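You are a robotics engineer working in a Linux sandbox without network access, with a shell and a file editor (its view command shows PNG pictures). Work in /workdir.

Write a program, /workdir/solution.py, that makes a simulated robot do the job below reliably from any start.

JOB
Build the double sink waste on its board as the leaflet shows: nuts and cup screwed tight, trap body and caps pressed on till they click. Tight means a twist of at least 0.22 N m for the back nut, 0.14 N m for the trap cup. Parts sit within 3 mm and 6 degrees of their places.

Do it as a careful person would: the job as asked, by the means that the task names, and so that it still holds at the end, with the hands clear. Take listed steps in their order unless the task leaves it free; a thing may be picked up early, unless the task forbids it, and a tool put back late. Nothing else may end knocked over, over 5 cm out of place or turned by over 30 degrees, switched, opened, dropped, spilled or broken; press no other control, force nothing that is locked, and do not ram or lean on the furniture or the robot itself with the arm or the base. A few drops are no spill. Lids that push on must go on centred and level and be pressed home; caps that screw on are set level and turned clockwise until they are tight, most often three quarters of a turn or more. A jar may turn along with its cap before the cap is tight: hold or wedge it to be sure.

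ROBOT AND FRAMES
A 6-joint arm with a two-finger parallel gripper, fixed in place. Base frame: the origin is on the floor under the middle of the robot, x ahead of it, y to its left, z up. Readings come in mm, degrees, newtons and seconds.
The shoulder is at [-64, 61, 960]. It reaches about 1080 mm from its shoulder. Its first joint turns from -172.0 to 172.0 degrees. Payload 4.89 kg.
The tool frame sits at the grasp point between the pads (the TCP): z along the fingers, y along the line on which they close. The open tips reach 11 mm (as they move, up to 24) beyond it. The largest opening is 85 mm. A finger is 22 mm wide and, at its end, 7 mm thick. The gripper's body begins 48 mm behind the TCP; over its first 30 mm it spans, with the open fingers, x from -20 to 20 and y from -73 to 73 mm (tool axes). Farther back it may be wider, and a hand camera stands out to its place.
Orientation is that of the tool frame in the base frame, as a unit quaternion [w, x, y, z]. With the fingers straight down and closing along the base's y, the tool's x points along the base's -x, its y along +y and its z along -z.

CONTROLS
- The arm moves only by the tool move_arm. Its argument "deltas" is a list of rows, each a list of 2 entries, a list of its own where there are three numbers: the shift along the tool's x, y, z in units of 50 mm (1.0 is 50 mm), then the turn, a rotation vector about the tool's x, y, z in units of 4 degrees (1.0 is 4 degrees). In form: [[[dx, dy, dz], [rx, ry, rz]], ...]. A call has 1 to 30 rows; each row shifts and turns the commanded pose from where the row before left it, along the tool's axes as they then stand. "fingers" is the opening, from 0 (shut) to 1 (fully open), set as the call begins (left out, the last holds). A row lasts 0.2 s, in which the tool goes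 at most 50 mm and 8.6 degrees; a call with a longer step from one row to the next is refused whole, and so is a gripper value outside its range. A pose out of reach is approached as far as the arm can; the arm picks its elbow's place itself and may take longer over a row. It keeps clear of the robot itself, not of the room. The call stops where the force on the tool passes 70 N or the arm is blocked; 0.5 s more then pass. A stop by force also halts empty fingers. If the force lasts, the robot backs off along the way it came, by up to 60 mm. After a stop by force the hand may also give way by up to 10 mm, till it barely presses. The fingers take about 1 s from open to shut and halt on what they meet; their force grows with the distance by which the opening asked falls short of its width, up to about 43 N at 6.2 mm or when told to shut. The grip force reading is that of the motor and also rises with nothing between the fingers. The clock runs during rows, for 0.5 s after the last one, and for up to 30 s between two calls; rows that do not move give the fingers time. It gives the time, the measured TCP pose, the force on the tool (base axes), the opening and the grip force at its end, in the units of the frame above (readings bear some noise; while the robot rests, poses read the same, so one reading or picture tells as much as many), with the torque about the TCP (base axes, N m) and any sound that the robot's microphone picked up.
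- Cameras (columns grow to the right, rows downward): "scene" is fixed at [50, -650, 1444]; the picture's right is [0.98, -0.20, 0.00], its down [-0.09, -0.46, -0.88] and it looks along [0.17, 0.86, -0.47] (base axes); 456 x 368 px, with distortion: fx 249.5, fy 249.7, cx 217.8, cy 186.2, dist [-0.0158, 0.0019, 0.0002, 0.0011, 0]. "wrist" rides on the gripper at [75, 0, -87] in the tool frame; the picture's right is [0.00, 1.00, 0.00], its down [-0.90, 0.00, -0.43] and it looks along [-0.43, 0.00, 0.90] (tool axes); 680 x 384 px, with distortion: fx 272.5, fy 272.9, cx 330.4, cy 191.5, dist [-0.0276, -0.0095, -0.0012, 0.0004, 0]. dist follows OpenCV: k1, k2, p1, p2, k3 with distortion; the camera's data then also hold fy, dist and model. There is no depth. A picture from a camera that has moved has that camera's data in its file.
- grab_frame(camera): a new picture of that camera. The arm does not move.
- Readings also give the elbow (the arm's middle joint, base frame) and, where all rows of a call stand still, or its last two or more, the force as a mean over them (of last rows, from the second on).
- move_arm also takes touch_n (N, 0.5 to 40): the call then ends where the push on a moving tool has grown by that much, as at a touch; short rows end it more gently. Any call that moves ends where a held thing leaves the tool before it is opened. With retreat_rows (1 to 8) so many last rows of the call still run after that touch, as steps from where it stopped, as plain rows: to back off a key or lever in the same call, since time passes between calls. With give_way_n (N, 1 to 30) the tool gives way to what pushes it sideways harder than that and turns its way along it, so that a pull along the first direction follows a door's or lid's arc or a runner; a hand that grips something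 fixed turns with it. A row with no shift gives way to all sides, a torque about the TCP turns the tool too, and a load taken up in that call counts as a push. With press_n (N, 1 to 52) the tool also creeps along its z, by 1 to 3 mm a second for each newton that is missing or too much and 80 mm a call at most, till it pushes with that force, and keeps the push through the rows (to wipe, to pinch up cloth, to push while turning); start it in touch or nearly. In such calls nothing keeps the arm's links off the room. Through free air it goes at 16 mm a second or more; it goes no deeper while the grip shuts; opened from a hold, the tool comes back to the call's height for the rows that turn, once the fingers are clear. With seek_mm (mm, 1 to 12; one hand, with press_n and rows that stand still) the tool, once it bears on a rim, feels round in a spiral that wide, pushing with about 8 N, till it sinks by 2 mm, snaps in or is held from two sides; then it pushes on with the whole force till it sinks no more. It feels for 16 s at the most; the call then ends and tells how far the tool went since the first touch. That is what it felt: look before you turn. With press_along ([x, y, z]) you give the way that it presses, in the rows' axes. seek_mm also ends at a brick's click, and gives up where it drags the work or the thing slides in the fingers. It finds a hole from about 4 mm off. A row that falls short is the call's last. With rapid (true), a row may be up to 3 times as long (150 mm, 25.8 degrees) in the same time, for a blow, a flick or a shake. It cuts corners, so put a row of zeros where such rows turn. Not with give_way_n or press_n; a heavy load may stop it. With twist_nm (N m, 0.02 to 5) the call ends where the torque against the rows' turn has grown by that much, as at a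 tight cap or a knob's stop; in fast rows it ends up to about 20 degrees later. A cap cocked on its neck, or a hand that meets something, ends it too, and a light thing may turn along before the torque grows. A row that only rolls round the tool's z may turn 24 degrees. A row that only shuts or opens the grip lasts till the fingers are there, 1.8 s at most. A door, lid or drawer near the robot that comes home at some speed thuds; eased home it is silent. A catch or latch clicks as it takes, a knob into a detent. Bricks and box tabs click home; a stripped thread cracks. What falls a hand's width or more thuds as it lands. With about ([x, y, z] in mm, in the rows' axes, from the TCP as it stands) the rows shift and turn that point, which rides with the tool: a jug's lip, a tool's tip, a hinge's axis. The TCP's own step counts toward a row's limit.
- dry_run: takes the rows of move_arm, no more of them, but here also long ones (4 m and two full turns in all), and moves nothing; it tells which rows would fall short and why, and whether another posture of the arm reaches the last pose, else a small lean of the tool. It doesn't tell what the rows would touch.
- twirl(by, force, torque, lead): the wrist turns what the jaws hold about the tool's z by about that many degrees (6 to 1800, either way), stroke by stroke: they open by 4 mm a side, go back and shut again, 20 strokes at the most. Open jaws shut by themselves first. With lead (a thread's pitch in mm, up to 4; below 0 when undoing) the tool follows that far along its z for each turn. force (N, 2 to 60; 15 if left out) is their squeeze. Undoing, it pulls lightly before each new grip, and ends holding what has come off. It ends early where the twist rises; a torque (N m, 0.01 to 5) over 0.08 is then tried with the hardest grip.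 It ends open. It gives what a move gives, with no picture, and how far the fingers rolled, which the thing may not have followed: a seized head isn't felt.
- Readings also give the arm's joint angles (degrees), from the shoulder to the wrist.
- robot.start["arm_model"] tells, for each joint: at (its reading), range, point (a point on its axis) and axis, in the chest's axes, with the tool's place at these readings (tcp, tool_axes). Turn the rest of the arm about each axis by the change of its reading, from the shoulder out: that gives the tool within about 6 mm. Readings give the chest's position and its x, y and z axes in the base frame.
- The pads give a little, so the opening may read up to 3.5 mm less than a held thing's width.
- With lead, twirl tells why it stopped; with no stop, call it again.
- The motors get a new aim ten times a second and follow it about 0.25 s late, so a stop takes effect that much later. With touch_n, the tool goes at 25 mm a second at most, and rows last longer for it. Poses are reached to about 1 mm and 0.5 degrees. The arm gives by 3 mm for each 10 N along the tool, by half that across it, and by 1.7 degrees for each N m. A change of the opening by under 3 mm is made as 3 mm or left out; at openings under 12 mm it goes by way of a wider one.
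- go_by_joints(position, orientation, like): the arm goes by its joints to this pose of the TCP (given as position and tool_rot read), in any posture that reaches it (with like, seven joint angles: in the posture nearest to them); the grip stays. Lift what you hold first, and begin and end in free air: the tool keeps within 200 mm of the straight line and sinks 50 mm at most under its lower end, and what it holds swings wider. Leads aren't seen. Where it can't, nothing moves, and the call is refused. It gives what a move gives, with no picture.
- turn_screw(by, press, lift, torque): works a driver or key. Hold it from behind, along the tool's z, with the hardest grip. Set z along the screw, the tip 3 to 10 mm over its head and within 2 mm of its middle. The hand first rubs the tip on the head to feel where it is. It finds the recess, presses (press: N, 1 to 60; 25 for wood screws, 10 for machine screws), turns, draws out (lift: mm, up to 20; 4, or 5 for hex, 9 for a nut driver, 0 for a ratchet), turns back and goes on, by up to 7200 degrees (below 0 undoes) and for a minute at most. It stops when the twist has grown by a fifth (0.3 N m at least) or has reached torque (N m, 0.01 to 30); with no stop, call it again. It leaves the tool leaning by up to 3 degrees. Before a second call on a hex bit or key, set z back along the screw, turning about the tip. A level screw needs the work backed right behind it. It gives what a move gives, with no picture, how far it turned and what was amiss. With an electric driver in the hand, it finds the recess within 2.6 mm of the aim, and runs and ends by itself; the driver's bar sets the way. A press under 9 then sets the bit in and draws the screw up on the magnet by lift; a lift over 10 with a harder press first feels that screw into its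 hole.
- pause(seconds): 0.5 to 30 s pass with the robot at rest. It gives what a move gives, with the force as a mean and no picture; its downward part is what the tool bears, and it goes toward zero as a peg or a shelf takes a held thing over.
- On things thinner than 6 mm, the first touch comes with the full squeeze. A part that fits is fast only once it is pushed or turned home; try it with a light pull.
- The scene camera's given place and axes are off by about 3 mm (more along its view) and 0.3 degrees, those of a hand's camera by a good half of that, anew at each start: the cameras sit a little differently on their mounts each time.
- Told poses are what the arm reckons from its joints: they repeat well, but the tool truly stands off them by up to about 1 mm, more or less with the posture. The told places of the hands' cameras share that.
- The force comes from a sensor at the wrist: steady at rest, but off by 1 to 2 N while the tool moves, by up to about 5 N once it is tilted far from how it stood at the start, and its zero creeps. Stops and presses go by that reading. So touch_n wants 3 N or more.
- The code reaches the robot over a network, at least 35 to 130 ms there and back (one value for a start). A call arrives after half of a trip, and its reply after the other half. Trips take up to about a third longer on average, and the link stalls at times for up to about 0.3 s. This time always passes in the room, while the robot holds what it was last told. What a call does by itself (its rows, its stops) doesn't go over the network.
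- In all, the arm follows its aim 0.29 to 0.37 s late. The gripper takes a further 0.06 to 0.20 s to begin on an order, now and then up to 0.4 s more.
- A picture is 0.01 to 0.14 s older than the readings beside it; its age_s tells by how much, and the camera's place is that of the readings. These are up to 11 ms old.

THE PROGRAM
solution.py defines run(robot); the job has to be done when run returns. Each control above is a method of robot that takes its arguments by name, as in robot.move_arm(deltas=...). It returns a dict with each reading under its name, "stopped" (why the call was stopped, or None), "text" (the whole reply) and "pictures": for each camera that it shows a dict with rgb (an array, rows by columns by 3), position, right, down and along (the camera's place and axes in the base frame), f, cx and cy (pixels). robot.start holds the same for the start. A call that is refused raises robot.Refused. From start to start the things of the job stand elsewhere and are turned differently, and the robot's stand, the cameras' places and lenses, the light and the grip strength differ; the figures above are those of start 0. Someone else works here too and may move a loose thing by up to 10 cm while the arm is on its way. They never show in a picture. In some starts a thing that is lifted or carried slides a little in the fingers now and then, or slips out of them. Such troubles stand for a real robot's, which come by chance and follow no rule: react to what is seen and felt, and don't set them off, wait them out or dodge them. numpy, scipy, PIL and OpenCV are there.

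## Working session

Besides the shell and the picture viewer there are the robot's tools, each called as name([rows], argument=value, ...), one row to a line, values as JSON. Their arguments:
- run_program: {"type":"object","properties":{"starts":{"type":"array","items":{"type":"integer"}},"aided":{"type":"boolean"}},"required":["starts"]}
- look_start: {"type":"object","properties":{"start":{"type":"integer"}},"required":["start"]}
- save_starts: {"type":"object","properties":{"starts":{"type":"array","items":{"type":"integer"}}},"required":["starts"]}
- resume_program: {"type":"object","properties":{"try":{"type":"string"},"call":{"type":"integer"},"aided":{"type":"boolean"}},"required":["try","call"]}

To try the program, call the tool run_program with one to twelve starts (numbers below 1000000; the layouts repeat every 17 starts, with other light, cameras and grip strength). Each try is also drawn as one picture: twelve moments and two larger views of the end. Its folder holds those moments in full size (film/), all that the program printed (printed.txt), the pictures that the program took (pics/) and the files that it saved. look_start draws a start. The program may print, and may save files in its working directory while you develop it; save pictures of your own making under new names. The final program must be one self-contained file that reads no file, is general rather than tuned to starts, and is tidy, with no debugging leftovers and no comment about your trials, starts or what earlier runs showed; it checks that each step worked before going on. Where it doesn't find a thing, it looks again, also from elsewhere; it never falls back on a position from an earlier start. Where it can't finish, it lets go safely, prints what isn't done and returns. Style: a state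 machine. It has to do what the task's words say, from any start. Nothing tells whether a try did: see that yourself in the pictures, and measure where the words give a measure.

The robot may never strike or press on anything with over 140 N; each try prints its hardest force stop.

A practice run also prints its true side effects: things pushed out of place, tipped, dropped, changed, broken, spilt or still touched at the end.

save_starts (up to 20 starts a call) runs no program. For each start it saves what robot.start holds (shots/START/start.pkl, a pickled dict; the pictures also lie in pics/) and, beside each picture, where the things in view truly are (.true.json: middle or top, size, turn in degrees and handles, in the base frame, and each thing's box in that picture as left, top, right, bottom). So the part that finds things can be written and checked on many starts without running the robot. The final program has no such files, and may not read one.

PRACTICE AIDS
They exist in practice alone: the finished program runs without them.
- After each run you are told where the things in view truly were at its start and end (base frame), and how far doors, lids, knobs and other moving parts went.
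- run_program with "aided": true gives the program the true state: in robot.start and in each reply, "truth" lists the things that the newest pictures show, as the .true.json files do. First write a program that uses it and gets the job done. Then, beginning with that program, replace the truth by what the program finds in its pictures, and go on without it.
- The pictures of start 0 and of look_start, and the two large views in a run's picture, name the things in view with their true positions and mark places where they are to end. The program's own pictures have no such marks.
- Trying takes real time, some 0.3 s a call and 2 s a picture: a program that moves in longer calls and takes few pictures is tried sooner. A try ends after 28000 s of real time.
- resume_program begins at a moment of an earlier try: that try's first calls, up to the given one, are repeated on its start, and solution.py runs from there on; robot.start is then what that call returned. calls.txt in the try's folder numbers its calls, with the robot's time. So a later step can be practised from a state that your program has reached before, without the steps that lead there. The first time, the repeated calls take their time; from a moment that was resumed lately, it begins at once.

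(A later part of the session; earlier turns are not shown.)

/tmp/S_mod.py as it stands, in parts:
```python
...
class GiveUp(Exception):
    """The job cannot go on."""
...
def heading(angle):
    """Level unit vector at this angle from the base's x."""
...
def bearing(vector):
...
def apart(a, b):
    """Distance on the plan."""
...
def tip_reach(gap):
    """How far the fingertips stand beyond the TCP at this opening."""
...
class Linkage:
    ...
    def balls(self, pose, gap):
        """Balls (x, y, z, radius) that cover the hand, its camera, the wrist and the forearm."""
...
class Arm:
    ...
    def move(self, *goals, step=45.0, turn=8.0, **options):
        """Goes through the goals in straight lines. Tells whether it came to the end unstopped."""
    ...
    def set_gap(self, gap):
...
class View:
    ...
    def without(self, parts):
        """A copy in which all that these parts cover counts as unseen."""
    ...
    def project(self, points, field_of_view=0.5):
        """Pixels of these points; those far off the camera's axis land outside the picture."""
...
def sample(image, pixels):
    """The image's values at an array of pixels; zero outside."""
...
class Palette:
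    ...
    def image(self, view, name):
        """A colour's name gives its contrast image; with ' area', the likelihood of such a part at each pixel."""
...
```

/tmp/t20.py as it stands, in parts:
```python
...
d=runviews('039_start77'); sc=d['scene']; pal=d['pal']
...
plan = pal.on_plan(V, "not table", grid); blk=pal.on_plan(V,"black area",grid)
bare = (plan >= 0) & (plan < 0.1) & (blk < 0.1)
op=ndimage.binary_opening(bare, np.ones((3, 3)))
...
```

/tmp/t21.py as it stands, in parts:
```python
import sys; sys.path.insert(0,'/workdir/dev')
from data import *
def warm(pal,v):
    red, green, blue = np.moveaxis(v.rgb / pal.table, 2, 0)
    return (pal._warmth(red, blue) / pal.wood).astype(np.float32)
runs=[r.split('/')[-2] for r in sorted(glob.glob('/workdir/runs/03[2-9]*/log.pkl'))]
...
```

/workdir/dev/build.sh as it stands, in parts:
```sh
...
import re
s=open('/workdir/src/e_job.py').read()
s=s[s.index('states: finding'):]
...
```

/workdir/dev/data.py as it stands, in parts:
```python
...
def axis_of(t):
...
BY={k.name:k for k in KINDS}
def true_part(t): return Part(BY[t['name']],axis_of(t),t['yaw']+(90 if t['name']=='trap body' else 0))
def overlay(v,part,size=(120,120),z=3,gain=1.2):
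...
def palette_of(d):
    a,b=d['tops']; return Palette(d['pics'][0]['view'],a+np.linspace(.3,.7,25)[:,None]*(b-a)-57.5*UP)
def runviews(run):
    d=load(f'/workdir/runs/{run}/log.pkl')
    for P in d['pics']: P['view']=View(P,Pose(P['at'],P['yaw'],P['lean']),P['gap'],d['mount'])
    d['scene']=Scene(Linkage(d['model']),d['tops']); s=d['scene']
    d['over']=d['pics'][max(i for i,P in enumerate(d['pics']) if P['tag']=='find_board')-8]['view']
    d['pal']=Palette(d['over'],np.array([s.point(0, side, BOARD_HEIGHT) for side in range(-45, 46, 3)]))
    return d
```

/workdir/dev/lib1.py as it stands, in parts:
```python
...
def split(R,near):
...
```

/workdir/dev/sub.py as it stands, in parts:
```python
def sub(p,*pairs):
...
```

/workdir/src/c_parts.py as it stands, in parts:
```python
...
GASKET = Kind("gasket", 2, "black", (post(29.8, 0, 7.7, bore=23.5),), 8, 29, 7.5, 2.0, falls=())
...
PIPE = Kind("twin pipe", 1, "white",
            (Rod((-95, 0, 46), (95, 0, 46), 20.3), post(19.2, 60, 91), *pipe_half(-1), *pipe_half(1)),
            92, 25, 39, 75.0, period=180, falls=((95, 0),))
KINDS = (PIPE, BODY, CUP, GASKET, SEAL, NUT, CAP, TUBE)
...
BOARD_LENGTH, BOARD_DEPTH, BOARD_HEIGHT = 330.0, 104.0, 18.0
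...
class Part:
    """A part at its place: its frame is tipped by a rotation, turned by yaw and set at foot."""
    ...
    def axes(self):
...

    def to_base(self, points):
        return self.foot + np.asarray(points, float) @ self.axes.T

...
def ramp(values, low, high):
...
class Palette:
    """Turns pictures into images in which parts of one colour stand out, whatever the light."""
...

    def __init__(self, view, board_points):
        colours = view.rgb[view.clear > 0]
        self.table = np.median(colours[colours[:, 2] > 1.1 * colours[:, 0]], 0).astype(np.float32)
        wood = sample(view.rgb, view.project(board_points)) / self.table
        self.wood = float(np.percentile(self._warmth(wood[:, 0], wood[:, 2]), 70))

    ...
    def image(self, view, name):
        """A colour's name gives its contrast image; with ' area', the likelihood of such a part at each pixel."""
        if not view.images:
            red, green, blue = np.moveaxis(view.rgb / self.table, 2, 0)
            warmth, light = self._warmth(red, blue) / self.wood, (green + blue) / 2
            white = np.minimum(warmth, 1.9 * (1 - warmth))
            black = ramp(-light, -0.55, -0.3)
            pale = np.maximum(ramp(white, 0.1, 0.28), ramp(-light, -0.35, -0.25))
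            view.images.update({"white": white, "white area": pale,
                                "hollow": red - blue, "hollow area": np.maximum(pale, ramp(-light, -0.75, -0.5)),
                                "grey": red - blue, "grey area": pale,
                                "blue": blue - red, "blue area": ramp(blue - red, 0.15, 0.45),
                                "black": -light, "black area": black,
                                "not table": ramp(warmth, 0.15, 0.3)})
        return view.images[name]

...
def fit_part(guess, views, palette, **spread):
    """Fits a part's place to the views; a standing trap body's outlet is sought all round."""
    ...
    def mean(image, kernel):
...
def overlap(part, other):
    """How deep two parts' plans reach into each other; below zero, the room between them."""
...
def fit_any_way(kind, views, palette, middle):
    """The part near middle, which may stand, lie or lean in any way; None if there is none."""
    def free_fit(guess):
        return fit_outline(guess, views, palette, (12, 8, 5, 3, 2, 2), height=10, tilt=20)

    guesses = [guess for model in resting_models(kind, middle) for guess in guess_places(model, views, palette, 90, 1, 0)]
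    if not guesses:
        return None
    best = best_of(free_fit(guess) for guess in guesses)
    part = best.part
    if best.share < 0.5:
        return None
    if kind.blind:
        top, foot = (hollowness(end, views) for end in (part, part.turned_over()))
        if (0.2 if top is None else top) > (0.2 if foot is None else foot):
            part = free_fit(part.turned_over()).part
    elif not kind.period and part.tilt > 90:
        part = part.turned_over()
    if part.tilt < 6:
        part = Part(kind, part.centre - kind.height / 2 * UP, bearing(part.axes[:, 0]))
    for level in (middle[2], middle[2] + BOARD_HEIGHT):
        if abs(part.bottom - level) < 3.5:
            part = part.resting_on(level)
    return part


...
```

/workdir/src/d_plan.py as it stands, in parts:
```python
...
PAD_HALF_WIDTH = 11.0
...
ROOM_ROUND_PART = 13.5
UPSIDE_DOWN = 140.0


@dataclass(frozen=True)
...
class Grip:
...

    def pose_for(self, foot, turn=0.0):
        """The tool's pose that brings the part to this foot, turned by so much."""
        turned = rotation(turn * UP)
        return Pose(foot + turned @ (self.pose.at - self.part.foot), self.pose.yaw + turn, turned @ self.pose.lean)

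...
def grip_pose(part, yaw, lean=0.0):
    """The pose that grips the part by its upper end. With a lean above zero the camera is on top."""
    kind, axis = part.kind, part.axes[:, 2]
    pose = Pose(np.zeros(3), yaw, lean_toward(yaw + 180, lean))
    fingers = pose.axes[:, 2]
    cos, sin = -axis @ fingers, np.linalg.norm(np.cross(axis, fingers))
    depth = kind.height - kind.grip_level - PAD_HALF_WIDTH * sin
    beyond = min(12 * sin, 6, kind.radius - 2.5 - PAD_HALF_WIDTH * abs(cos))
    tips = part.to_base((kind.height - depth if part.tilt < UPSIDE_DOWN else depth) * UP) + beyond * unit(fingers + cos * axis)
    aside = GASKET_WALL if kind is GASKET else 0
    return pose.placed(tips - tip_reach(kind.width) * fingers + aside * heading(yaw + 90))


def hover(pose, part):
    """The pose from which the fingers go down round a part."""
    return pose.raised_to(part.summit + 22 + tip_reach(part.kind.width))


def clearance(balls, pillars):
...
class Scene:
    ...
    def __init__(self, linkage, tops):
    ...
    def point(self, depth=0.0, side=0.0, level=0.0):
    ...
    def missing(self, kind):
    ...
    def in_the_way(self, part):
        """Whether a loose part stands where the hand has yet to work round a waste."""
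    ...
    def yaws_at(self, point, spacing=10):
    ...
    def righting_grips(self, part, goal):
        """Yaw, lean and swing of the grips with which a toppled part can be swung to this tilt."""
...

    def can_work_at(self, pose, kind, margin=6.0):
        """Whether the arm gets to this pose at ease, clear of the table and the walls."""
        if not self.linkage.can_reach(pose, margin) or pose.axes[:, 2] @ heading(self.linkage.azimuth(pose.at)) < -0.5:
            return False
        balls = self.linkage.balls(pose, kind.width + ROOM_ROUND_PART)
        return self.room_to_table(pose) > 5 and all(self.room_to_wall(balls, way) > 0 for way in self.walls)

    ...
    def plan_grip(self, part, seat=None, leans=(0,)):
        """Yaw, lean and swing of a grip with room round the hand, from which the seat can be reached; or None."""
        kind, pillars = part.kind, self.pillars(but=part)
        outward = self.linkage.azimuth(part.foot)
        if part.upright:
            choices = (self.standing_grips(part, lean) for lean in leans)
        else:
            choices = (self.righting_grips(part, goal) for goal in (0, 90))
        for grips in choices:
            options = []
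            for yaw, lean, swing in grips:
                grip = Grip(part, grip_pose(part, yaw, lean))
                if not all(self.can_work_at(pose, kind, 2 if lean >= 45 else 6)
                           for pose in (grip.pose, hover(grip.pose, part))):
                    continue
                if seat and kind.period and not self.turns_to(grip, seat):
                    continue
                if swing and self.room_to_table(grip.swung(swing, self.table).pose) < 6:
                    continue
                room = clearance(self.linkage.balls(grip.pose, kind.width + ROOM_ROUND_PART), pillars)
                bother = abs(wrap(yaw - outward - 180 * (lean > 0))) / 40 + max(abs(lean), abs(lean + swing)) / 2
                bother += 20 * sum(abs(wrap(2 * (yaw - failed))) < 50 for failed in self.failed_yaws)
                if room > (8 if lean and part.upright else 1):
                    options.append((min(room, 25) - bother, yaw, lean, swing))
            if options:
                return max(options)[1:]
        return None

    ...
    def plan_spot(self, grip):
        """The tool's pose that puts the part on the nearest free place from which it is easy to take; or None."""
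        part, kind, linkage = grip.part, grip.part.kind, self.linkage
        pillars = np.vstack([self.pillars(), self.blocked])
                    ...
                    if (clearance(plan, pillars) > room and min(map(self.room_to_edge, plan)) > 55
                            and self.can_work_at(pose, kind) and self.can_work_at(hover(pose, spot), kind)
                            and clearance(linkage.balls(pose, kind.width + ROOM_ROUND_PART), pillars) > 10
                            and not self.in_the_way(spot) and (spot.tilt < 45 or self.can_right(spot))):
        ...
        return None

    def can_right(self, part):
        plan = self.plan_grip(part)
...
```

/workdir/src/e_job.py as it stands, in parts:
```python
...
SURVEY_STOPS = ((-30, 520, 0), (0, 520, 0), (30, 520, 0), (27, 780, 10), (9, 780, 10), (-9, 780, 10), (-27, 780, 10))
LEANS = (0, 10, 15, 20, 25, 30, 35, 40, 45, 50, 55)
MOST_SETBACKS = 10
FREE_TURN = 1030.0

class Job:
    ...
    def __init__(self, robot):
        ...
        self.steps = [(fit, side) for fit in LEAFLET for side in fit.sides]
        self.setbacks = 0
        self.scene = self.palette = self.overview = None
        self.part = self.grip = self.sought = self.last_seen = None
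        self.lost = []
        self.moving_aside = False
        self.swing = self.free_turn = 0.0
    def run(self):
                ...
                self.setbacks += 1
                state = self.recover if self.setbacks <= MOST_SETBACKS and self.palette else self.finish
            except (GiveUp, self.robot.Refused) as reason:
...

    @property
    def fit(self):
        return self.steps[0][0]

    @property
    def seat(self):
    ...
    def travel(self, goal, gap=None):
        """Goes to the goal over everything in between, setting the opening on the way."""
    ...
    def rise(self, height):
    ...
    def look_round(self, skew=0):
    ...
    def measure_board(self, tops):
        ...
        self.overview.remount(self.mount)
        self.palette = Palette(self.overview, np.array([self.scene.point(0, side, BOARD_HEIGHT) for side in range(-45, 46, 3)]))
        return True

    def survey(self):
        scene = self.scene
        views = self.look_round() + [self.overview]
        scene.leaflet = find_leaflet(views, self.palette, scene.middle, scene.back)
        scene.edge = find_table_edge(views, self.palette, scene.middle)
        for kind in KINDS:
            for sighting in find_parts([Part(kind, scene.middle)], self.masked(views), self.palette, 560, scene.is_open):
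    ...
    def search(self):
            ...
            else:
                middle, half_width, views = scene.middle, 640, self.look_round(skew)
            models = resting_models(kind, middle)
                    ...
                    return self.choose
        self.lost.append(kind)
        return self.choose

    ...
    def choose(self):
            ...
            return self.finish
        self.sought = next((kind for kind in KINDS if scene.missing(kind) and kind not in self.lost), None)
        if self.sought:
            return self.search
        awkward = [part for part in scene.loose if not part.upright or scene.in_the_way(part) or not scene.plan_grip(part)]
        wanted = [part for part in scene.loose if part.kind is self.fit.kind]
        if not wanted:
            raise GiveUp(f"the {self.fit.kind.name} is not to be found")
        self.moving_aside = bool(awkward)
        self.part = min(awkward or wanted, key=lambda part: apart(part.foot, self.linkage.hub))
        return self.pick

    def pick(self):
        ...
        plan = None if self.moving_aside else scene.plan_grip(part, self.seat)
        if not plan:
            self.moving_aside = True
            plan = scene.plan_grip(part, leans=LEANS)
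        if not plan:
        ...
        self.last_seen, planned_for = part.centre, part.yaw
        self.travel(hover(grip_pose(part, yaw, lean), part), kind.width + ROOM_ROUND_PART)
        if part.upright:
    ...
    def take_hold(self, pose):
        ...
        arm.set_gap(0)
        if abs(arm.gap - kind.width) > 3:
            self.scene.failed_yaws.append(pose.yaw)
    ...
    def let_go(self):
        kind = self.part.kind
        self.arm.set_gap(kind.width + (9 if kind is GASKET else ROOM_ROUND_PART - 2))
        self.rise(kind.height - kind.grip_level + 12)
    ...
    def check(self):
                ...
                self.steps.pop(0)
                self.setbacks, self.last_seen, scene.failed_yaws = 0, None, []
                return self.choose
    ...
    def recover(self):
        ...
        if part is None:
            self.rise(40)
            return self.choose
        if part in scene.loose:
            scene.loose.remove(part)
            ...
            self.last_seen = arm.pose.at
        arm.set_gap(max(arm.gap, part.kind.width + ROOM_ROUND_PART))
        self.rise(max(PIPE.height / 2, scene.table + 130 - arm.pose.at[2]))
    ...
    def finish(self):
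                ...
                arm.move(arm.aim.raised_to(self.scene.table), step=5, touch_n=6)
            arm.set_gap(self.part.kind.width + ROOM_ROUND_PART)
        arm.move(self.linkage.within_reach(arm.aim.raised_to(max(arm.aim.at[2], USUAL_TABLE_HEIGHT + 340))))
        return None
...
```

View /tmp/e.png

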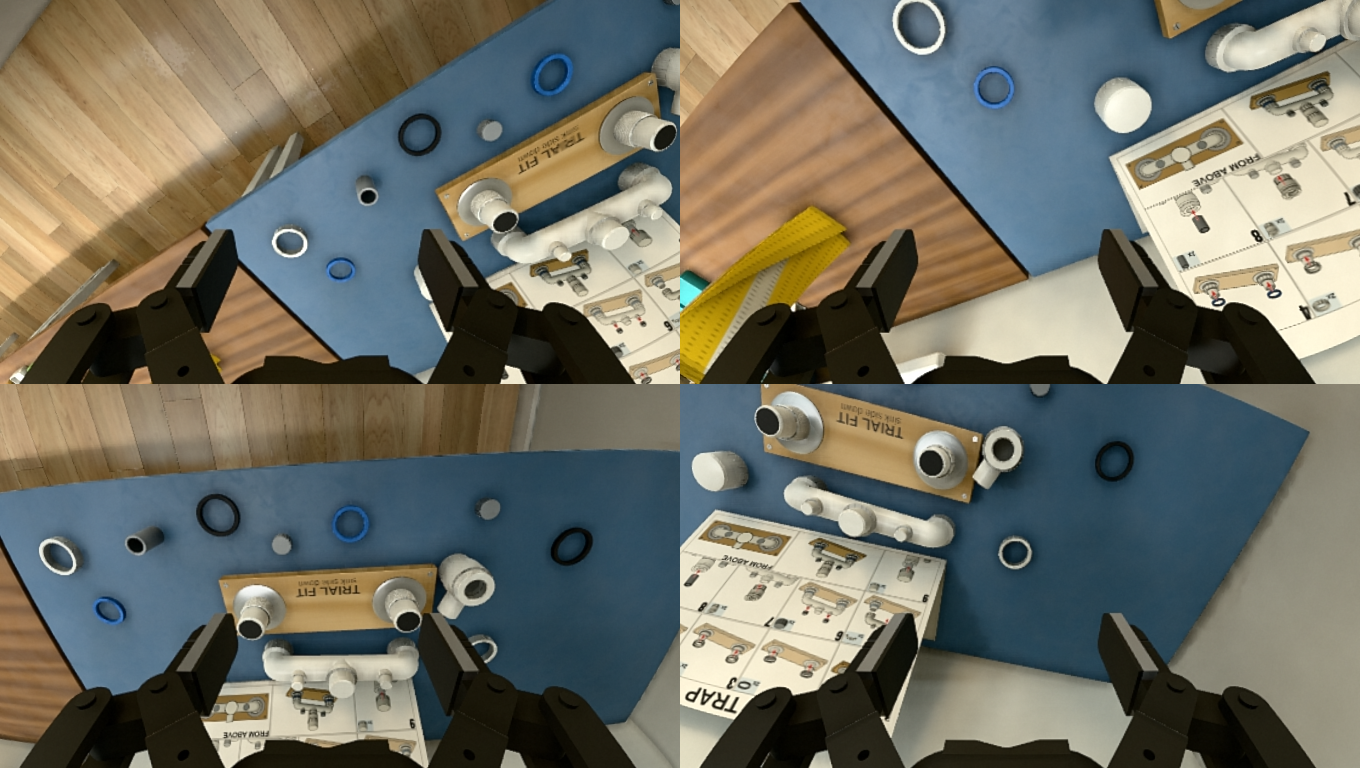

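```bash
cd /workdir; for f in runs/0{28,29,30,31,32,33,34,35,39}_*/trace.txt; do grep -H -B3 "!! Slipped" $f | cut -c1-190 | sed 's/runs\///; s/\/trace.txt//' | tail -3; grep -A40 "!! Slipped" $f | grep "== " | head -3 | tr '\n' ' ' ; grep -q "!! Slipped" $f && echo; done 2>/dev/null | head -60
```

```text
032_start51- 223  461.3 n3  [514.7, 421.6, 838.0] y40.2 l0.2 F [ 0.  -0.1 -0.1] Mz 0.0 g 51.2   
032_start51- 224  462.9 n6  [623.5, 487.6, 837.7] y40.2 l0.3 F [-0.3 -0.4  0.2] Mz 0.01 g 10.1  row 5: the held thing left the tool 
032_start51:!! Slipped the part slipped out of the fingers
== recover seal ring [515.1 421.6 719.3] == choose seal ring [515.1 421.6 719.3] == search   
033_start60-== put_on twin pipe [ 585.6 -567.5  719.6]
033_start60- 281  540.6 n3  [585.3, -567.7, 912.1] y-47.9 l0.3 F [0.3 0.4 0.1] Mz -0.05 g 4.8  row 3: the held thing left the tool 
033_start60:!! Slipped the part slipped out of the fingers
== recover gasket [ 293.9 -502.6  719.6] == choose gasket [ 293.9 -502.6  719.6] == search   
033_start62- 306  599.2 n5  [699.8, 490.6, 966.9] y37.7 l0.2 F [ 0.6  0.4 -1.5] Mz -0.02 g 49.9   
033_start62- 307  600.5 n18 [711.5, 445.7, 966.9] y12.1 l0.4 F [-0.4  0.1 -1.3] Mz -0.01 g 27.3  row 4: the held thing left the tool {'heard': 'thud'}
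033_start62:!! Slipped the part slipped out of the fingers
== recover trap body [699.6 490.6 719.5] == choose trap body [699.6 490.6 719.5] == search   
033_start65- 186  403.1 n3  [575.5, 64.1, 837.2] y1.9 l0.3 F [ 0.2  0.5 -0.2] Mz -0.02 g 51.9   
033_start65- 187  404.5 n5  [680.7, 84.0, 837.6] y1.9 l0.1 F [0.6 0.7 0. ] Mz -0.01 g 12.5  row 4: the held thing left the tool {'heard': 'thud'}
033_start65:!! Slipped the part slipped out of the fingers
== recover seal ring [576.8  63.6 719. ] == choose seal ring [576.8  63.6 719. ] == search   
035_start58-   INHAND blanking cap tool xyz [ 1.6 -0.2 -0.8] tilt 180 yaw 
035_start58- 458  993.9 n16 [655.9, 500.1, 784.1] y39.9 l0.1 F [0.6 0.  0. ] Mz 0.02 g 0.0 {'touch_n': 6} row 12: the held thing left the tool 
035_start58:!! Slipped the part slipped out of the fingers
== recover blanking cap [633.5 402.5 719. ] == choose blanking cap [633.5 402.5 719. ] == search   
039_start75-== put_on blanking cap 
039_start75- 308  648.4 n5  [634.7, 402.1, 908.4] y34.0 l0.2 F [-0.1 -0.8  0.2] Mz 0.0 g 0.0  row 5: the held thing left the tool 
039_start75:!! Slipped the part slipped out of the fingers
== recover blanking cap  == choose blanking cap  == search   
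```

```bash
cd /workdir; cat dev/sub.py; rm -rf dev/src_v2; cp -r src dev/src_v2
cat > /tmp/ed1.py <<'E'
import sys; sys.path.insert(0,'/workdir/dev')
from sub import sub
sub('src/c_parts.py',
('''    def __init__(self, view, board_points):
        colours = view.rgb[view.clear > 0]
        self.table = np.median(colours[colours[:, 2] > 1.1 * colours[:, 0]], 0).astype(np.float32)
        wood = sample(view.rgb, view.project(board_points)) / self.table
''','''    def __init__(self, views, board_view, board_points):
        colours = np.concatenate([view.rgb[view.clear > 0] for view in views])
        self.table = np.median(colours[colours[:, 2] > 1.1 * colours[:, 0]], 0).astype(np.float32)
        wood = sample(board_view.rgb, board_view.project(board_points)) / self.table
'''),
('''"not table": ramp(warmth, 0.15, 0.3)})''','''"not table": ramp(warmth, 0.2, 0.36)})'''),
('''(plan >= 0) & (plan < 0.1) &''','''(plan >= 0) & (plan < 0.5) &'''),
('''    if part.tilt < 6:
''','''    if kind.radius * np.radians(part.tilt) < 3.5:
'''),
('''    def to_base(self, points):''','''    def end_on(self, yaw):
        """Whether a hand at this yaw would close on its two ends."""
        return abs(self.axes[:, 2] @ heading(yaw + 90)) > 0.8

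    def width(self, yaw):
        return self.kind.height if self.end_on(yaw) else self.kind.width

    def to_base(self, points):'''))
sub('src/d_plan.py',
('''    def pose_for(self, foot, turn=0.0):''','''    @property
    def width(self):
        return self.part.width(self.pose.yaw)

    def pose_for(self, foot, turn=0.0):'''),
('''    depth = kind.height - kind.grip_level - PAD_HALF_WIDTH * sin
''','''    depth = kind.height / 2 if part.end_on(yaw) else kind.height - kind.grip_level - PAD_HALF_WIDTH * sin
'''),
('tips - tip_reach(kind.width) * fingers','tips - tip_reach(part.width(yaw)) * fingers'),
('part.summit + 22 + tip_reach(part.kind.width)','part.summit + 22 + tip_reach(part.width(pose.yaw))'),
('''    def can_work_at(self, pose, kind, margin=6.0):''','''    def shifting_grips(self, part):
        """Yaw, lean and swing of the grips with which a toppled part can only be moved to a roomier place."""
        if 30 < part.tilt < UPSIDE_DOWN and part.kind is not PIPE:
            yaws = bearing(part.axes[:, 2]) + np.arange(-450, 451, 180)
        else:
            yaws = self.yaws_at(part.foot) if not part.kind.period else []
        return [(yaw, lean, 0) for yaw in yaws for lean in range(-45, 46, 15)]

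    def can_work_at(self, pose, width, margin=6.0):'''),
('balls = self.linkage.balls(pose, kind.width + ROOM_ROUND_PART)\n        return self.room_to_table','balls = self.linkage.balls(pose, width + ROOM_ROUND_PART)\n        return self.room_to_table'),
('''            choices = (self.righting_grips(part, goal) for goal in (0, 90))
''','''            choices = (self.righting_grips(part, 0), self.righting_grips(part, 90), self.shifting_grips(part))
'''),
('self.can_work_at(pose, kind, 2 if','self.can_work_at(pose, grip.width, 2 if'),
('self.linkage.balls(grip.pose, kind.width + ROOM_ROUND_PART), pillars)','self.linkage.balls(grip.pose, grip.width + ROOM_ROUND_PART), pillars)'),
('self.can_work_at(pose, kind) and self.can_work_at(hover(pose, spot), kind)','self.can_work_at(pose, grip.width) and self.can_work_at(hover(pose, spot), grip.width)'),
('clearance(linkage.balls(pose, kind.width + ROOM_ROUND_PART), pillars) > 10','clearance(linkage.balls(pose, grip.width + ROOM_ROUND_PART), pillars) > 10'),
('''    def can_right(self, part):''','''    def awkward_parts(self):
        """The parts to be set down anew: those that are toppled, in the way or hard to take, and their near neighbours."""
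        awkward = [part for part in self.loose if not part.upright or self.in_the_way(part) or not self.plan_grip(part)]
        stuck = [part for part in awkward if not self.plan_grip(part, leans=LEANS)]
        awkward += [part for part in self.loose if any(overlap(part, other) > -35 for other in stuck)]
        return [part for part in awkward if part not in stuck]

    def can_right(self, part):'''),
('''UPSIDE_DOWN = 140.0
''','''UPSIDE_DOWN = 140.0
LEANS = (0, 10, 15, 20, 25, 30, 35, 40, 45, 50, 55)
'''))
sub('src/e_job.py',
('''LEANS = (0, 10, 15, 20, 25, 30, 35, 40, 45, 50, 55)
MOST_SETBACKS = 10
''','''MOST_SETBACKS, MOST_ROUNDS = 10, 40     # for any one step of the leaflet
'''),
('''        self.setbacks = 0
        self.scene''','''        self.setbacks = self.rounds = 0
        self.scene'''),
('''state = self.recover if self.setbacks <= MOST_SETBACKS and self.palette else self.finish''','''state = self.recover if self.setbacks <= MOST_SETBACKS else self.finish'''),
('''        self.palette = Palette(self.overview, np.array([self.scene.point(0, side, BOARD_HEIGHT) for side in range(-45, 46, 3)]))
''',''),
('''        views = self.look_round() + [self.overview]
''','''        views = self.look_round() + [self.overview]
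        bare_board = np.array([scene.point(0, side, BOARD_HEIGHT) for side in range(-45, 46, 3)])
        self.palette = Palette(views, self.overview, bare_board)
'''),
('''        self.sought = next((kind for kind in KINDS if scene.missing(kind) and kind not in self.lost), None)
        if self.sought:
            return self.search
        awkward = [part for part in scene.loose if not part.upright or scene.in_the_way(part) or not scene.plan_grip(part)]
        wanted = [part for part in scene.loose if part.kind is self.fit.kind]
        if not wanted:
            raise GiveUp(f"the {self.fit.kind.name} is not to be found")
        self.moving_aside = bool(awkward)
        self.part = min(awkward or wanted, key=lambda part: apart(part.foot, self.linkage.hub))
        return self.pick
''','''        self.rounds += 1
        if self.rounds > MOST_ROUNDS:
            raise GiveUp("the job does not get any further")
        for kind in KINDS:
            if scene.missing(kind) and self.vain_searches.count(kind) < (2 if kind is self.fit.kind else 1):
                self.sought = kind
                return self.search
        awkward = scene.awkward_parts()
        wanted = [part for part in scene.loose if part.kind is self.fit.kind and part.upright and scene.plan_grip(part)]
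        if not awkward and not wanted:
            raise GiveUp(f"there is no {self.fit.kind.name} that the hand can get at")
        self.moving_aside = bool(awkward)
        self.part = min(awkward or wanted, key=lambda part: apart(part.foot, self.linkage.hub))
        return self.pick
'''),
('''        self.lost = []
''','''        self.vain_searches = []
'''),
('''        self.lost.append(kind)
''','''        self.vain_searches.append(kind)
'''),
('middle, half_width, views = scene.middle, 640, self.look_round(skew)','middle, half_width, views = scene.middle, 640, self.look_round(skew - 3 * self.vain_searches.count(kind))'),
('''        if not plan:
            raise GiveUp(f"there is no way to grip the {kind.name}")
''','''        if not plan:
            raise GiveUp(f"there is no way to grip the {kind.name}")
'''),
('self.travel(hover(grip_pose(part, yaw, lean), part), kind.width + ROOM_ROUND_PART)','self.travel(hover(grip_pose(part, yaw, lean), part), part.width(yaw) + ROOM_ROUND_PART)'),
('if abs(arm.gap - kind.width) > 3:','if abs(arm.gap - part.width(pose.yaw)) > 3:'),
('self.arm.set_gap(kind.width + (9 if kind is GASKET else ROOM_ROUND_PART - 2))','self.arm.set_gap(self.grip.width + (9 if kind is GASKET else ROOM_ROUND_PART - 2))'),
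('self.setbacks, self.last_seen, scene.failed_yaws = 0, None, []','self.setbacks, self.rounds, self.last_seen, scene.failed_yaws = 0, 0, None, []'),
('''            self.rise(40)
            return self.choose
''','''            self.rise(40)
            return self.choose if self.palette else self.survey if scene else self.find_board
'''),
('arm.set_gap(max(arm.gap, part.kind.width + ROOM_ROUND_PART))','arm.set_gap(max(arm.gap, part.width(arm.pose.yaw)) + ROOM_ROUND_PART)'),
('arm.set_gap(self.part.kind.width + ROOM_ROUND_PART)\n        arm.move(self.linkage','arm.set_gap(arm.gap + ROOM_ROUND_PART)\n        arm.move(self.linkage'),
)
sub('dev/data.py',
("Palette(d['pics'][0]['view'],a+","Palette([P['view'] for P in d['pics'] if P['tag'] in('survey','over')],d['pics'][0]['view'],a+"),
("d['pal']=Palette(d['over'],","d['pal']=Palette([P['view'] for P in d['pics'] if P['tag']=='survey'][:7]+[d['over']],d['over'],"))
E
python /tmp/ed1.py && dev/build.sh; export OMP_NUM_THREADS=1 OPENBLAS_NUM_THREADS=1; python /tmp/t20.py;  python /tmp/t21.py 2>/dev/null | cut -c1-140 | awk '{print}' | tail -27
```

```text
def sub(p,*pairs):
    p='/workdir/'+p; s=open(p).read()
    for a,b in pairs:
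        assert s.count(a)==1,(p,a,s.count(a)); s=s.replace(a,b)
    open(p,'w').write(s)
[-209.35 -514.79 -719.81] [ 379.06  673.19 -719.81]
032_start51 [ 71.  94. 109.] 0.48 0.00/0.06 (0.06) 0.01/0.07 (0.08) 0.02/0.50 (0.11) -0.09/-0.05 (-0.06) | 0.47 | 0.87 | 0.56
032_start52 [107. 136. 161.] 0.43 -0.02/0.01 (0.05) -0.02/0.03 (0.05) 0.01/0.51 (0.11) -0.10/-0.07 (-0.08) | 0.48 | 0.93 | 0.60
032_start54 [44. 71. 87.] 0.60 0.14/0.17 (0.17) 0.11/0.17 (0.17) 0.03/0.58 (0.17) -0.11/-0.07 (-0.06) | 0.56 | 0.86 | 0.60
032_start55 [ 69.  92. 110.] 0.51 0.01/0.05 (0.06) -0.00/0.06 (0.06) 0.03/0.53 (0.11) -0.08/-0.05 (-0.06) | 0.49 | 0.92 | 0.61
032_start56 [61. 76. 87.] 0.53 0.01/0.09 (0.06) 0.01/0.08 (0.08) 0.04/0.61 (0.14) -0.13/-0.08 (-0.08) | 0.48 | 0.98 | 0.55
032_start57 [ 66.  88. 100.] 0.50 0.01/0.10 (0.06) -0.00/0.06 (0.07) 0.04/0.53 (0.15) -0.08/-0.04 (-0.05) | 0.50 | 0.93 | 0.59
033_start59 [ 82.  96. 105.] 0.49 -0.01/0.02 (0.04) -0.01/0.05 (0.06) 0.02/0.48 (0.09) -0.08/-0.05 (-0.06) | 0.45 | 0.91 | 0.55
033_start60 [ 70.  90. 106.] 0.49 -0.01/0.02 (0.03) -0.01/0.03 (0.06) 0.03/0.51 (0.10) -0.09/-0.05 (-0.06) | 0.40 | 0.98 | 0.58
033_start61 [ 93. 116. 131.] 0.46 -0.00/0.03 (0.03) -0.02/0.03 (0.03) -0.00/0.48 (0.07) -0.09/-0.06 (-0.06) | 0.44 | 0.86 | 0.50
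033_start62 [107. 135. 160.] 0.46 -0.02/0.01 (0.04) -0.03/0.02 (0.04) 0.01/0.48 (0.10) -0.09/-0.06 (-0.06) | 0.44 | 0.89 | 0.55
033_start64 [ 76.  97. 112.] 0.52 0.01/0.08 (0.05) 0.00/0.06 (0.07) 0.04/0.52 (0.11) -0.08/-0.05 (-0.05) | 0.48 | 0.91 | 0.58
033_start65 [ 92. 114. 126.] 0.46 -0.02/0.01 (0.04) -0.01/0.03 (0.05) 0.02/0.52 (0.10) -0.10/-0.07 (-0.06) | 0.47 | 0.94 | 0.59
033_start66 [49. 68. 80.] 0.61 0.07/0.12 (0.12) 0.04/0.09 (0.11) 0.03/0.54 (0.15) -0.13/-0.09 (-0.10) | 0.49 | 0.84 | 0.58
033_start67 [ 82. 107. 129.] 0.49 0.00/0.03 (0.04) -0.01/0.04 (0.04) 0.03/0.51 (0.21) -0.09/-0.05 (-0.06) | 0.49 | 0.90 | 0.59
034_start58 [ 91. 110. 135.] 0.46 -0.01/0.01 (0.02) -0.02/0.03 (0.05) -0.01/0.50 (0.08) -0.11/-0.08 (-0.09) | 0.46 | 0.95 | 0.52
034_start63 [ 82. 108. 127.] 0.50 -0.01/0.03 (0.04) -0.02/0.04 (0.04) 0.00/0.50 (0.09) -0.10/-0.07 (-0.07) | 0.47 | 0.86 | 0.59
035_start68 [51. 68. 79.] 0.63 0.06/0.09 (0.08) 0.02/0.06 (0.07) -0.01/0.53 (0.06) -0.03/0.01 (0.00) | 0.50 | 0.80 | 0.52
035_start69 [101. 121. 140.] 0.46 -0.01/0.03 (0.04) -0.00/0.04 (0.06) 0.02/0.49 (0.11) -0.08/-0.05 (-0.06) | 0.45 | 0.86 | 0.55
039_start70 [ 77. 105. 132.] 0.47 0.04/0.09 (0.07) 0.03/0.18 (0.08) 0.02/0.52 (0.10) -0.08/-0.04 (-0.04) | 0.48 | 0.91 | 0.56
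039_start71 [ 93. 115. 135.] 0.47 -0.02/0.01 (0.03) -0.01/0.04 (0.05) 0.02/0.47 (0.10) -0.12/-0.09 (-0.08) | 0.44 | 0.93 | 0.52
039_start72 [ 85. 112. 138.] 0.47 0.02/0.05 (0.06) 0.01/0.06 (0.07) 0.03/0.52 (0.11) -0.14/-0.08 (-0.09) | 0.47 | 0.98 | 0.56
039_start73 [ 91. 113. 129.] 0.47 -0.00/0.08 (0.05) 0.01/0.08 (0.07) 0.04/0.54 (0.13) -0.09/-0.05 (-0.06) | 0.46 | 0.92 | 0.56
039_start74 [41. 62. 81.] 0.63 0.13/0.19 (0.16) 0.09/0.15 (0.16) 0.02/0.56 (0.15) -0.06/-0.02 (-0.02) | 0.56 | 0.83 | 0.59
039_start75 [49. 74. 89.] 0.58 0.08/0.13 (0.11) 0.03/0.09 (0.09) 0.01/0.59 (0.13) -0.08/-0.04 (-0.03) | 0.51 | 0.81 | 0.60
039_start76 [ 91. 117. 135.] 0.47 -0.02/0.01 (0.03) -0.02/0.03 (0.04) -0.00/0.49 (0.09) -0.13/-0.09 (-0.11) | 0.44 | 0.97 | 0.55
039_start77 [49. 76. 93.] 0.55 0.17/0.19 (0.21) 0.16/0.20 (0.22) 0.11/0.66 (0.21) -0.04/-0.00 (-0.00) | 0.57 | 0.86 | 0.66
```

```bash
cd /workdir; export OMP_NUM_THREADS=1 OPENBLAS_NUM_THREADS=1
cat > /tmp/t22.py <<'E'
import sys; sys.path.insert(0,'/workdir/dev')
from data import *
from collections import defaultdict
R=defaultdict(list); rng=np.random.default_rng(0)
for run in [r.split('/')[-2] for r in sorted(glob.glob('/workdir/runs/03[2-5]*/log.pkl'))][::2]:
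    d=runviews(run)
    for P in d['pics']:
        if P['tag']!='pick' or not P['truth'] or P['holding']: continue
        name,foot,yaw=P['part'][:3]
        T=[t for t in P['truth'] if t['name']==name and t['tilt']<2]
        if not T: continue
        t=true_part(min(T,key=lambda t:apart(axis_of(t),foot)))
        if apart(t.foot,foot)>6: continue
        others=[true_part(x) for x in P['truth'] if x['name'] in BY and apart(axis_of(x),t.foot)>5]
        s=fit_part(Part(BY[name],foot+np.r_[rng.normal(0,1.5,2),0],yaw),[P['view'].without(others+d['scene'].wastes)],d['pal'])
        R[name].append((apart(s.part.foot,t.foot),s.share))
for k,v in R.items():
    v=np.array(v); print(k,len(v),'err mean %.2f max %.2f share med %.2f min'%(v[:,0].mean(),v[:,0].max(),np.median(v[:,1])),np.sort(v[:,1])[:3])
E
python /tmp/t22.py
cat > /tmp/ed2.py <<'E'
import sys; sys.path.insert(0,'/workdir/dev')
from sub import sub
sub('src/c_parts.py',
('''        wood = sample(board_view.rgb, board_view.project(board_points)) / self.table
        self.wood = float(np.percentile(self._warmth(wood[:, 0], wood[:, 2]), 70))

    @staticmethod
    def _warmth(red, blue):
        return (red - blue) / (red + blue + 0.3)
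''','''        wood = sample(board_view.rgb, board_view.project(board_points))
        self.wood = wood[np.argsort(self._redness(wood / self.table))[int(0.7 * len(wood))]]

    @staticmethod
    def _redness(colours):
        return (colours[..., 0] - colours[..., 2]) / (colours[..., 0] + colours[..., 2] + 0.3)

    def _warmth(self, view, table):
        """0 where the picture has the table's colour, 1 where it has the board's."""
        return self._redness(view.rgb / table) / self._redness(self.wood / table)

    def _table_in(self, view):
        """The table's colour in this view, which shifts with the sheen on it."""
        bare = view.rgb[(view.clear > 0) & (abs(self._warmth(view, self.table)) < 0.33)]
        return np.median(bare, 0) if len(bare) > 10000 else self.table
'''),
('''            red, green, blue = np.moveaxis(view.rgb / self.table, 2, 0)
            warmth, light = self._warmth(red, blue) / self.wood, (green + blue) / 2
''','''            table = self._table_in(view)
            red, green, blue = np.moveaxis(view.rgb / table, 2, 0)
            warmth, light = self._warmth(view, table), (green + blue) / 2
'''))
E
python /tmp/ed2.py; python /tmp/t22.py
sed -i 's/    red, green, blue = np.moveaxis(v.rgb \/ pal.table, 2, 0)//; s/    return (pal._warmth(red, blue) \/ pal.wood).astype(np.float32)/    return pal._warmth(v,pal._table_in(v))/; s/pal.table,.%.2f.%pal.wood,//' /tmp/t21.py; python /tmp/t21.py 2>/dev/null
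```

```text
032_start51 -0.01/0.04 (0.04) -0.01/0.04 (0.06) -0.00/0.50 (0.11) -0.09/-0.06 (-0.05) | 0.45 | 0.86 | 0.56
032_start52 -0.03/0.00 (0.04) -0.03/0.02 (0.04) 0.01/0.51 (0.12) -0.09/-0.06 (-0.06) | 0.47 | 0.93 | 0.59
032_start54 0.04/0.07 (0.15) 0.02/0.08 (0.15) -0.06/0.56 (0.14) -0.16/-0.10 (-0.01) | 0.50 | 0.84 | 0.57
032_start55 -0.03/0.01 (0.03) -0.04/0.02 (0.04) 0.01/0.52 (0.10) -0.09/-0.05 (-0.04) | 0.48 | 0.91 | 0.60
032_start56 -0.01/0.05 (0.04) -0.02/0.05 (0.06) 0.02/0.60 (0.14) -0.12/-0.08 (-0.02) | 0.47 | 0.98 | 0.54
032_start57 -0.00/0.07 (0.05) -0.03/0.04 (0.06) 0.02/0.53 (0.15) -0.07/-0.03 (-0.01) | 0.49 | 0.92 | 0.58
033_start59 -0.02/0.01 (0.04) -0.02/0.04 (0.05) 0.02/0.48 (0.10) -0.07/-0.04 (-0.04) | 0.45 | 0.90 | 0.54
033_start60 -0.02/0.01 (0.02) -0.02/0.02 (0.05) 0.03/0.51 (0.11) -0.08/-0.05 (-0.02) | 0.41 | 0.97 | 0.57
033_start61 -0.01/0.02 (0.03) -0.02/0.02 (0.04) -0.00/0.48 (0.08) -0.07/-0.04 (-0.03) | 0.44 | 0.86 | 0.50
033_start62 -0.02/0.01 (0.04) -0.03/0.02 (0.05) 0.02/0.49 (0.11) -0.08/-0.05 (-0.04) | 0.44 | 0.89 | 0.54
033_start64 -0.02/0.05 (0.03) -0.03/0.03 (0.05) 0.02/0.52 (0.10) -0.08/-0.04 (-0.03) | 0.47 | 0.91 | 0.57
033_start65 -0.03/0.00 (0.03) -0.02/0.03 (0.05) 0.02/0.52 (0.12) -0.09/-0.05 (-0.02) | 0.47 | 0.94 | 0.59
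033_start66 -0.00/0.04 (0.09) -0.03/0.03 (0.08) -0.01/0.54 (0.14) -0.09/-0.05 (-0.02) | 0.45 | 0.83 | 0.54
033_start67 -0.02/0.01 (0.02) -0.03/0.02 (0.03) 0.02/0.51 (0.20) -0.08/-0.04 (-0.04) | 0.48 | 0.89 | 0.59
034_start58 -0.02/0.01 (0.02) -0.02/0.03 (0.05) 0.00/0.51 (0.09) -0.11/-0.07 (-0.06) | 0.45 | 0.95 | 0.52
034_start63 -0.01/0.02 (0.04) -0.03/0.03 (0.05) 0.01/0.50 (0.11) -0.09/-0.06 (-0.05) | 0.47 | 0.85 | 0.59
035_start68 0.02/0.05 (0.07) -0.01/0.03 (0.06) -0.03/0.52 (0.05) -0.02/0.01 (0.01) | 0.46 | 0.80 | 0.50
035_start69 -0.03/0.00 (0.02) -0.02/0.02 (0.04) 0.01/0.49 (0.10) -0.08/-0.05 (-0.05) | 0.44 | 0.85 | 0.55
039_start70 0.00/0.06 (0.05) -0.01/0.16 (0.06) -0.00/0.52 (0.10) -0.07/-0.03 (-0.02) | 0.48 | 0.90 | 0.54
039_start71 -0.03/-0.00 (0.02) -0.03/0.02 (0.05) 0.02/0.47 (0.11) -0.12/-0.07 (-0.04) | 0.44 | 0.92 | 0.51
039_start72 -0.02/0.01 (0.03) -0.02/0.02 (0.05) 0.01/0.51 (0.11) -0.12/-0.07 (-0.05) | 0.45 | 0.98 | 0.54
039_start73 -0.02/0.05 (0.03) -0.01/0.05 (0.05) 0.02/0.54 (0.13) -0.09/-0.06 (-0.02) | 0.45 | 0.92 | 0.55
039_start74 0.07/0.14 (0.14) 0.03/0.09 (0.13) -0.03/0.55 (0.14) -0.07/-0.02 (0.00) | 0.52 | 0.81 | 0.56
039_start75 0.03/0.07 (0.09) -0.01/0.05 (0.08) -0.03/0.58 (0.14) -0.08/-0.02 (0.01) | 0.50 | 0.80 | 0.59
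039_start76 -0.02/0.01 (0.02) -0.02/0.03 (0.04) 0.01/0.50 (0.10) -0.12/-0.07 (-0.07) | 0.43 | 0.97 | 0.55
039_start77 -0.00/0.06 (0.16) 0.00/0.10 (0.19) -0.02/0.64 (0.20) -0.04/-0.00 (0.01) | 0.47 | 0.81 | 0.65Traceback (most recent call last):
  File "/tmp/t22.py", line 6, in <module>
    d=runviews(run)
  File "/workdir/dev/data.py", line 35, in runviews
    d['scene']=Scene(Linkage(d['model']),d['tops']); s=d['scene']
               ~~~~~^^^^^^^^^^^^^^^^^^^^^^^^^^^^^^^
  File "/tmp/S_mod.py", line 946, in __init__
    self.table = tops[0][2] - WASTE_HEIGHT
                 ~~~~^^^
TypeError: 'NoneType' object is not subscriptable
Traceback (most recent call last):
  File "/tmp/t22.py", line 6, in <module>
    d=runviews(run)
  File "/workdir/dev/data.py", line 35, in runviews
    d['scene']=Scene(Linkage(d['model']),d['tops']); s=d['scene']
               ~~~~~^^^^^^^^^^^^^^^^^^^^^^^^^^^^^^^
  File "/tmp/S_mod.py", line 956, in __init__
    self.table = tops[0][2] - WASTE_HEIGHT
                 ~~~~^^^
TypeError: 'NoneType' object is not subscriptable
```

```bash
cd /workdir; export OMP_NUM_THREADS=1 OPENBLAS_NUM_THREADS=1
sed -i 's/^    d=runviews(run)$/    try: d=runviews(run)\n    except TypeError: continue/' /tmp/t22.py; (python /tmp/t22.py > /tmp/o22.txt; python /tmp/sv.py 0 > /tmp/sv0.txt 2>&1 ) & (sleep 2; python /tmp/sv.py 1 > /tmp/sv1.txt 2>&1); wait; cat /tmp/o22.txt; cat /tmp/sv0.txt /tmp/sv1.txt | sed 's/ \[xcup0.[45].\]//g; s/ pipe 0.[78].//; s/ [0-9]*s//' | tr '\n' ';'
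```

```text
gasket 50 err mean 0.83 max 2.06 share med 0.90 min [0.62 0.64 0.65]
back nut 62 err mean 0.86 max 1.92 share med 0.97 min [0.91 0.92 0.92]
seal ring 54 err mean 0.84 max 2.08 share med 0.84 min [0.73 0.74 0.74]
twin pipe 30 err mean 1.00 max 2.63 share med 0.73 min [0.53 0.57 0.58]
blanking cap 73 err mean 0.90 max 6.97 share med 0.95 min [0.52 0.57 0.67]
trap body 34 err mean 1.01 max 2.10 share med 1.00 min [0.88 0.91 0.92]
dip tube 22 err mean 0.78 max 1.28 share med 0.92 min [0.77 0.79 0.79]
trap cup 26 err mean 0.92 max 1.64 share med 0.90 min [0.68 0.78 0.78]
0;2;4;6 body 0.66 [xcup0.62];8;10 body 0.69;12;14 body 0.72;16 [xcap0.41];032_start51;032_start54 ;032_start56 body 0.67;033_start52 [xbody0.47];033_start59 [xcap0.46];033_start61;033_start65 [xbody0.42];033_start67;034_start57 body 0.66;034_start63;035_start58 body 0.74 ring 0.83;035_start64 [xbody0.47];035_start67;035_start69 [xbody0.40];1;3;5;7 body 0.74;9 [xcap0.43];11 trap body!!3;13 [xbody0.41];15 body 0.69;032_start52 [xbody0.47];032_start55 ;032_start57 body 0.66 [xcap0.43];033_start60;033_start62;033_start64 [xbody0.51];033_start66 body 0.68 [xcup0.61];034_start55 ;034_start58 body 0.74 seal ring!!4;035_start52 [xbody0.48];035_start63;035_start66 body 0.69 [xcup0.62] [xcap0.43];035_start68 [xcup0.60] [xgask0.46];
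```

```bash
cd /workdir; export OMP_NUM_THREADS=1 OPENBLAS_NUM_THREADS=1
cat > /tmp/t23.py <<'E'
import sys; sys.path.insert(0,'/workdir/dev')
from data import *
R=[]; rng=np.random.default_rng(0); ims=[]
for run in [r.split('/')[-2] for r in sorted(glob.glob('/workdir/runs/03[2-5]*/log.pkl'))][::2]:
    try: d=runviews(run)
    except TypeError: continue
    for P in d['pics']:
        if P['tag']!='pick' or not P['truth'] or P['holding']: continue
        name,foot,yaw=P['part'][:3]
        if name!='twin pipe': continue
        T=[t for t in P['truth'] if t['name']==name and t['tilt']<2]
        if not T: continue
        t=true_part(T[0])
        if apart(t.foot,foot)>6: continue
        others=[true_part(x) for x in P['truth'] if x['name'] in BY and apart(axis_of(x),t.foot)>5]
        v=P['view'].without(others+d['scene'].wastes)
        s=fit_part(Part(BY[name],foot,yaw),[v],d['pal'])
        neg=[]
        for k in range(8):
            g=Part(BY[name],foot+rng.uniform(25,100)*heading(yaw+180*k+rng.normal(0,3)),yaw)
            x=fit_part(g,[v],d['pal'])
            if apart(x.part.foot,g.foot)<9: neg.append(x.share)
        print(run,'z %.0f'%P['at'][2],'%.2f'%s.share,s.seen,'neg %.2f'%max(neg,default=0))
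        if s.share<0.6: ims.append(np.hstack([overlay(v,s.part,(500,300),1), cv2.cvtColor((cv2.resize(d['pal'].image(v,'white')*v.clear,(500,300))*400).clip(0,255).astype(np.uint8)[::-1,::-1],cv2.COLOR_GRAY2BGR)]))
cv2.imwrite('/tmp/e.png',np.vstack(ims[:3]))
E
python /tmp/t23.py | tr '\n' ';'
```

```text
032_start51 z 857 0.76 153 neg 0.31;032_start51 z 817 0.68 145 neg 0.25;032_start54 z 858 0.75 155 neg 0.26;032_start54 z 818 0.58 144 neg 0.23;032_start56 z 857 0.77 152 neg 0.27;032_start56 z 818 0.61 143 neg 0.24;033_start52 z 857 0.83 153 neg 0.27;033_start52 z 817 0.62 146 neg 0.23;033_start59 z 857 0.76 152 neg 0.23;033_start59 z 817 0.59 143 neg 0.23;033_start61 z 857 0.65 153 neg 0.21;033_start61 z 818 0.53 146 neg 0.21;033_start65 z 856 0.74 153 neg 0.29;033_start65 z 817 0.57 144 neg 0.22;033_start67 z 857 0.84 152 neg 0.27;033_start67 z 818 0.67 143 neg 0.23;034_start57 z 857 0.78 133 neg 0.31;034_start57 z 818 0.74 129 neg 0.28;034_start63 z 857 0.82 152 neg 0.30;034_start63 z 818 0.62 146 neg 0.23;035_start58 z 856 0.86 153 neg 0.28;035_start58 z 816 0.63 147 neg 0.25;035_start64 z 856 0.88 152 neg 0.31;035_start64 z 817 0.70 144 neg 0.31;035_start64 z 855 0.87 153 neg 0.28;035_start64 z 817 0.73 143 neg 0.24;035_start67 z 856 0.86 152 neg 0.26;035_start67 z 818 0.66 143 neg 0.22;035_start69 z 857 0.81 154 neg 0.25;035_start69 z 817 0.63 143 neg 0.26;
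```

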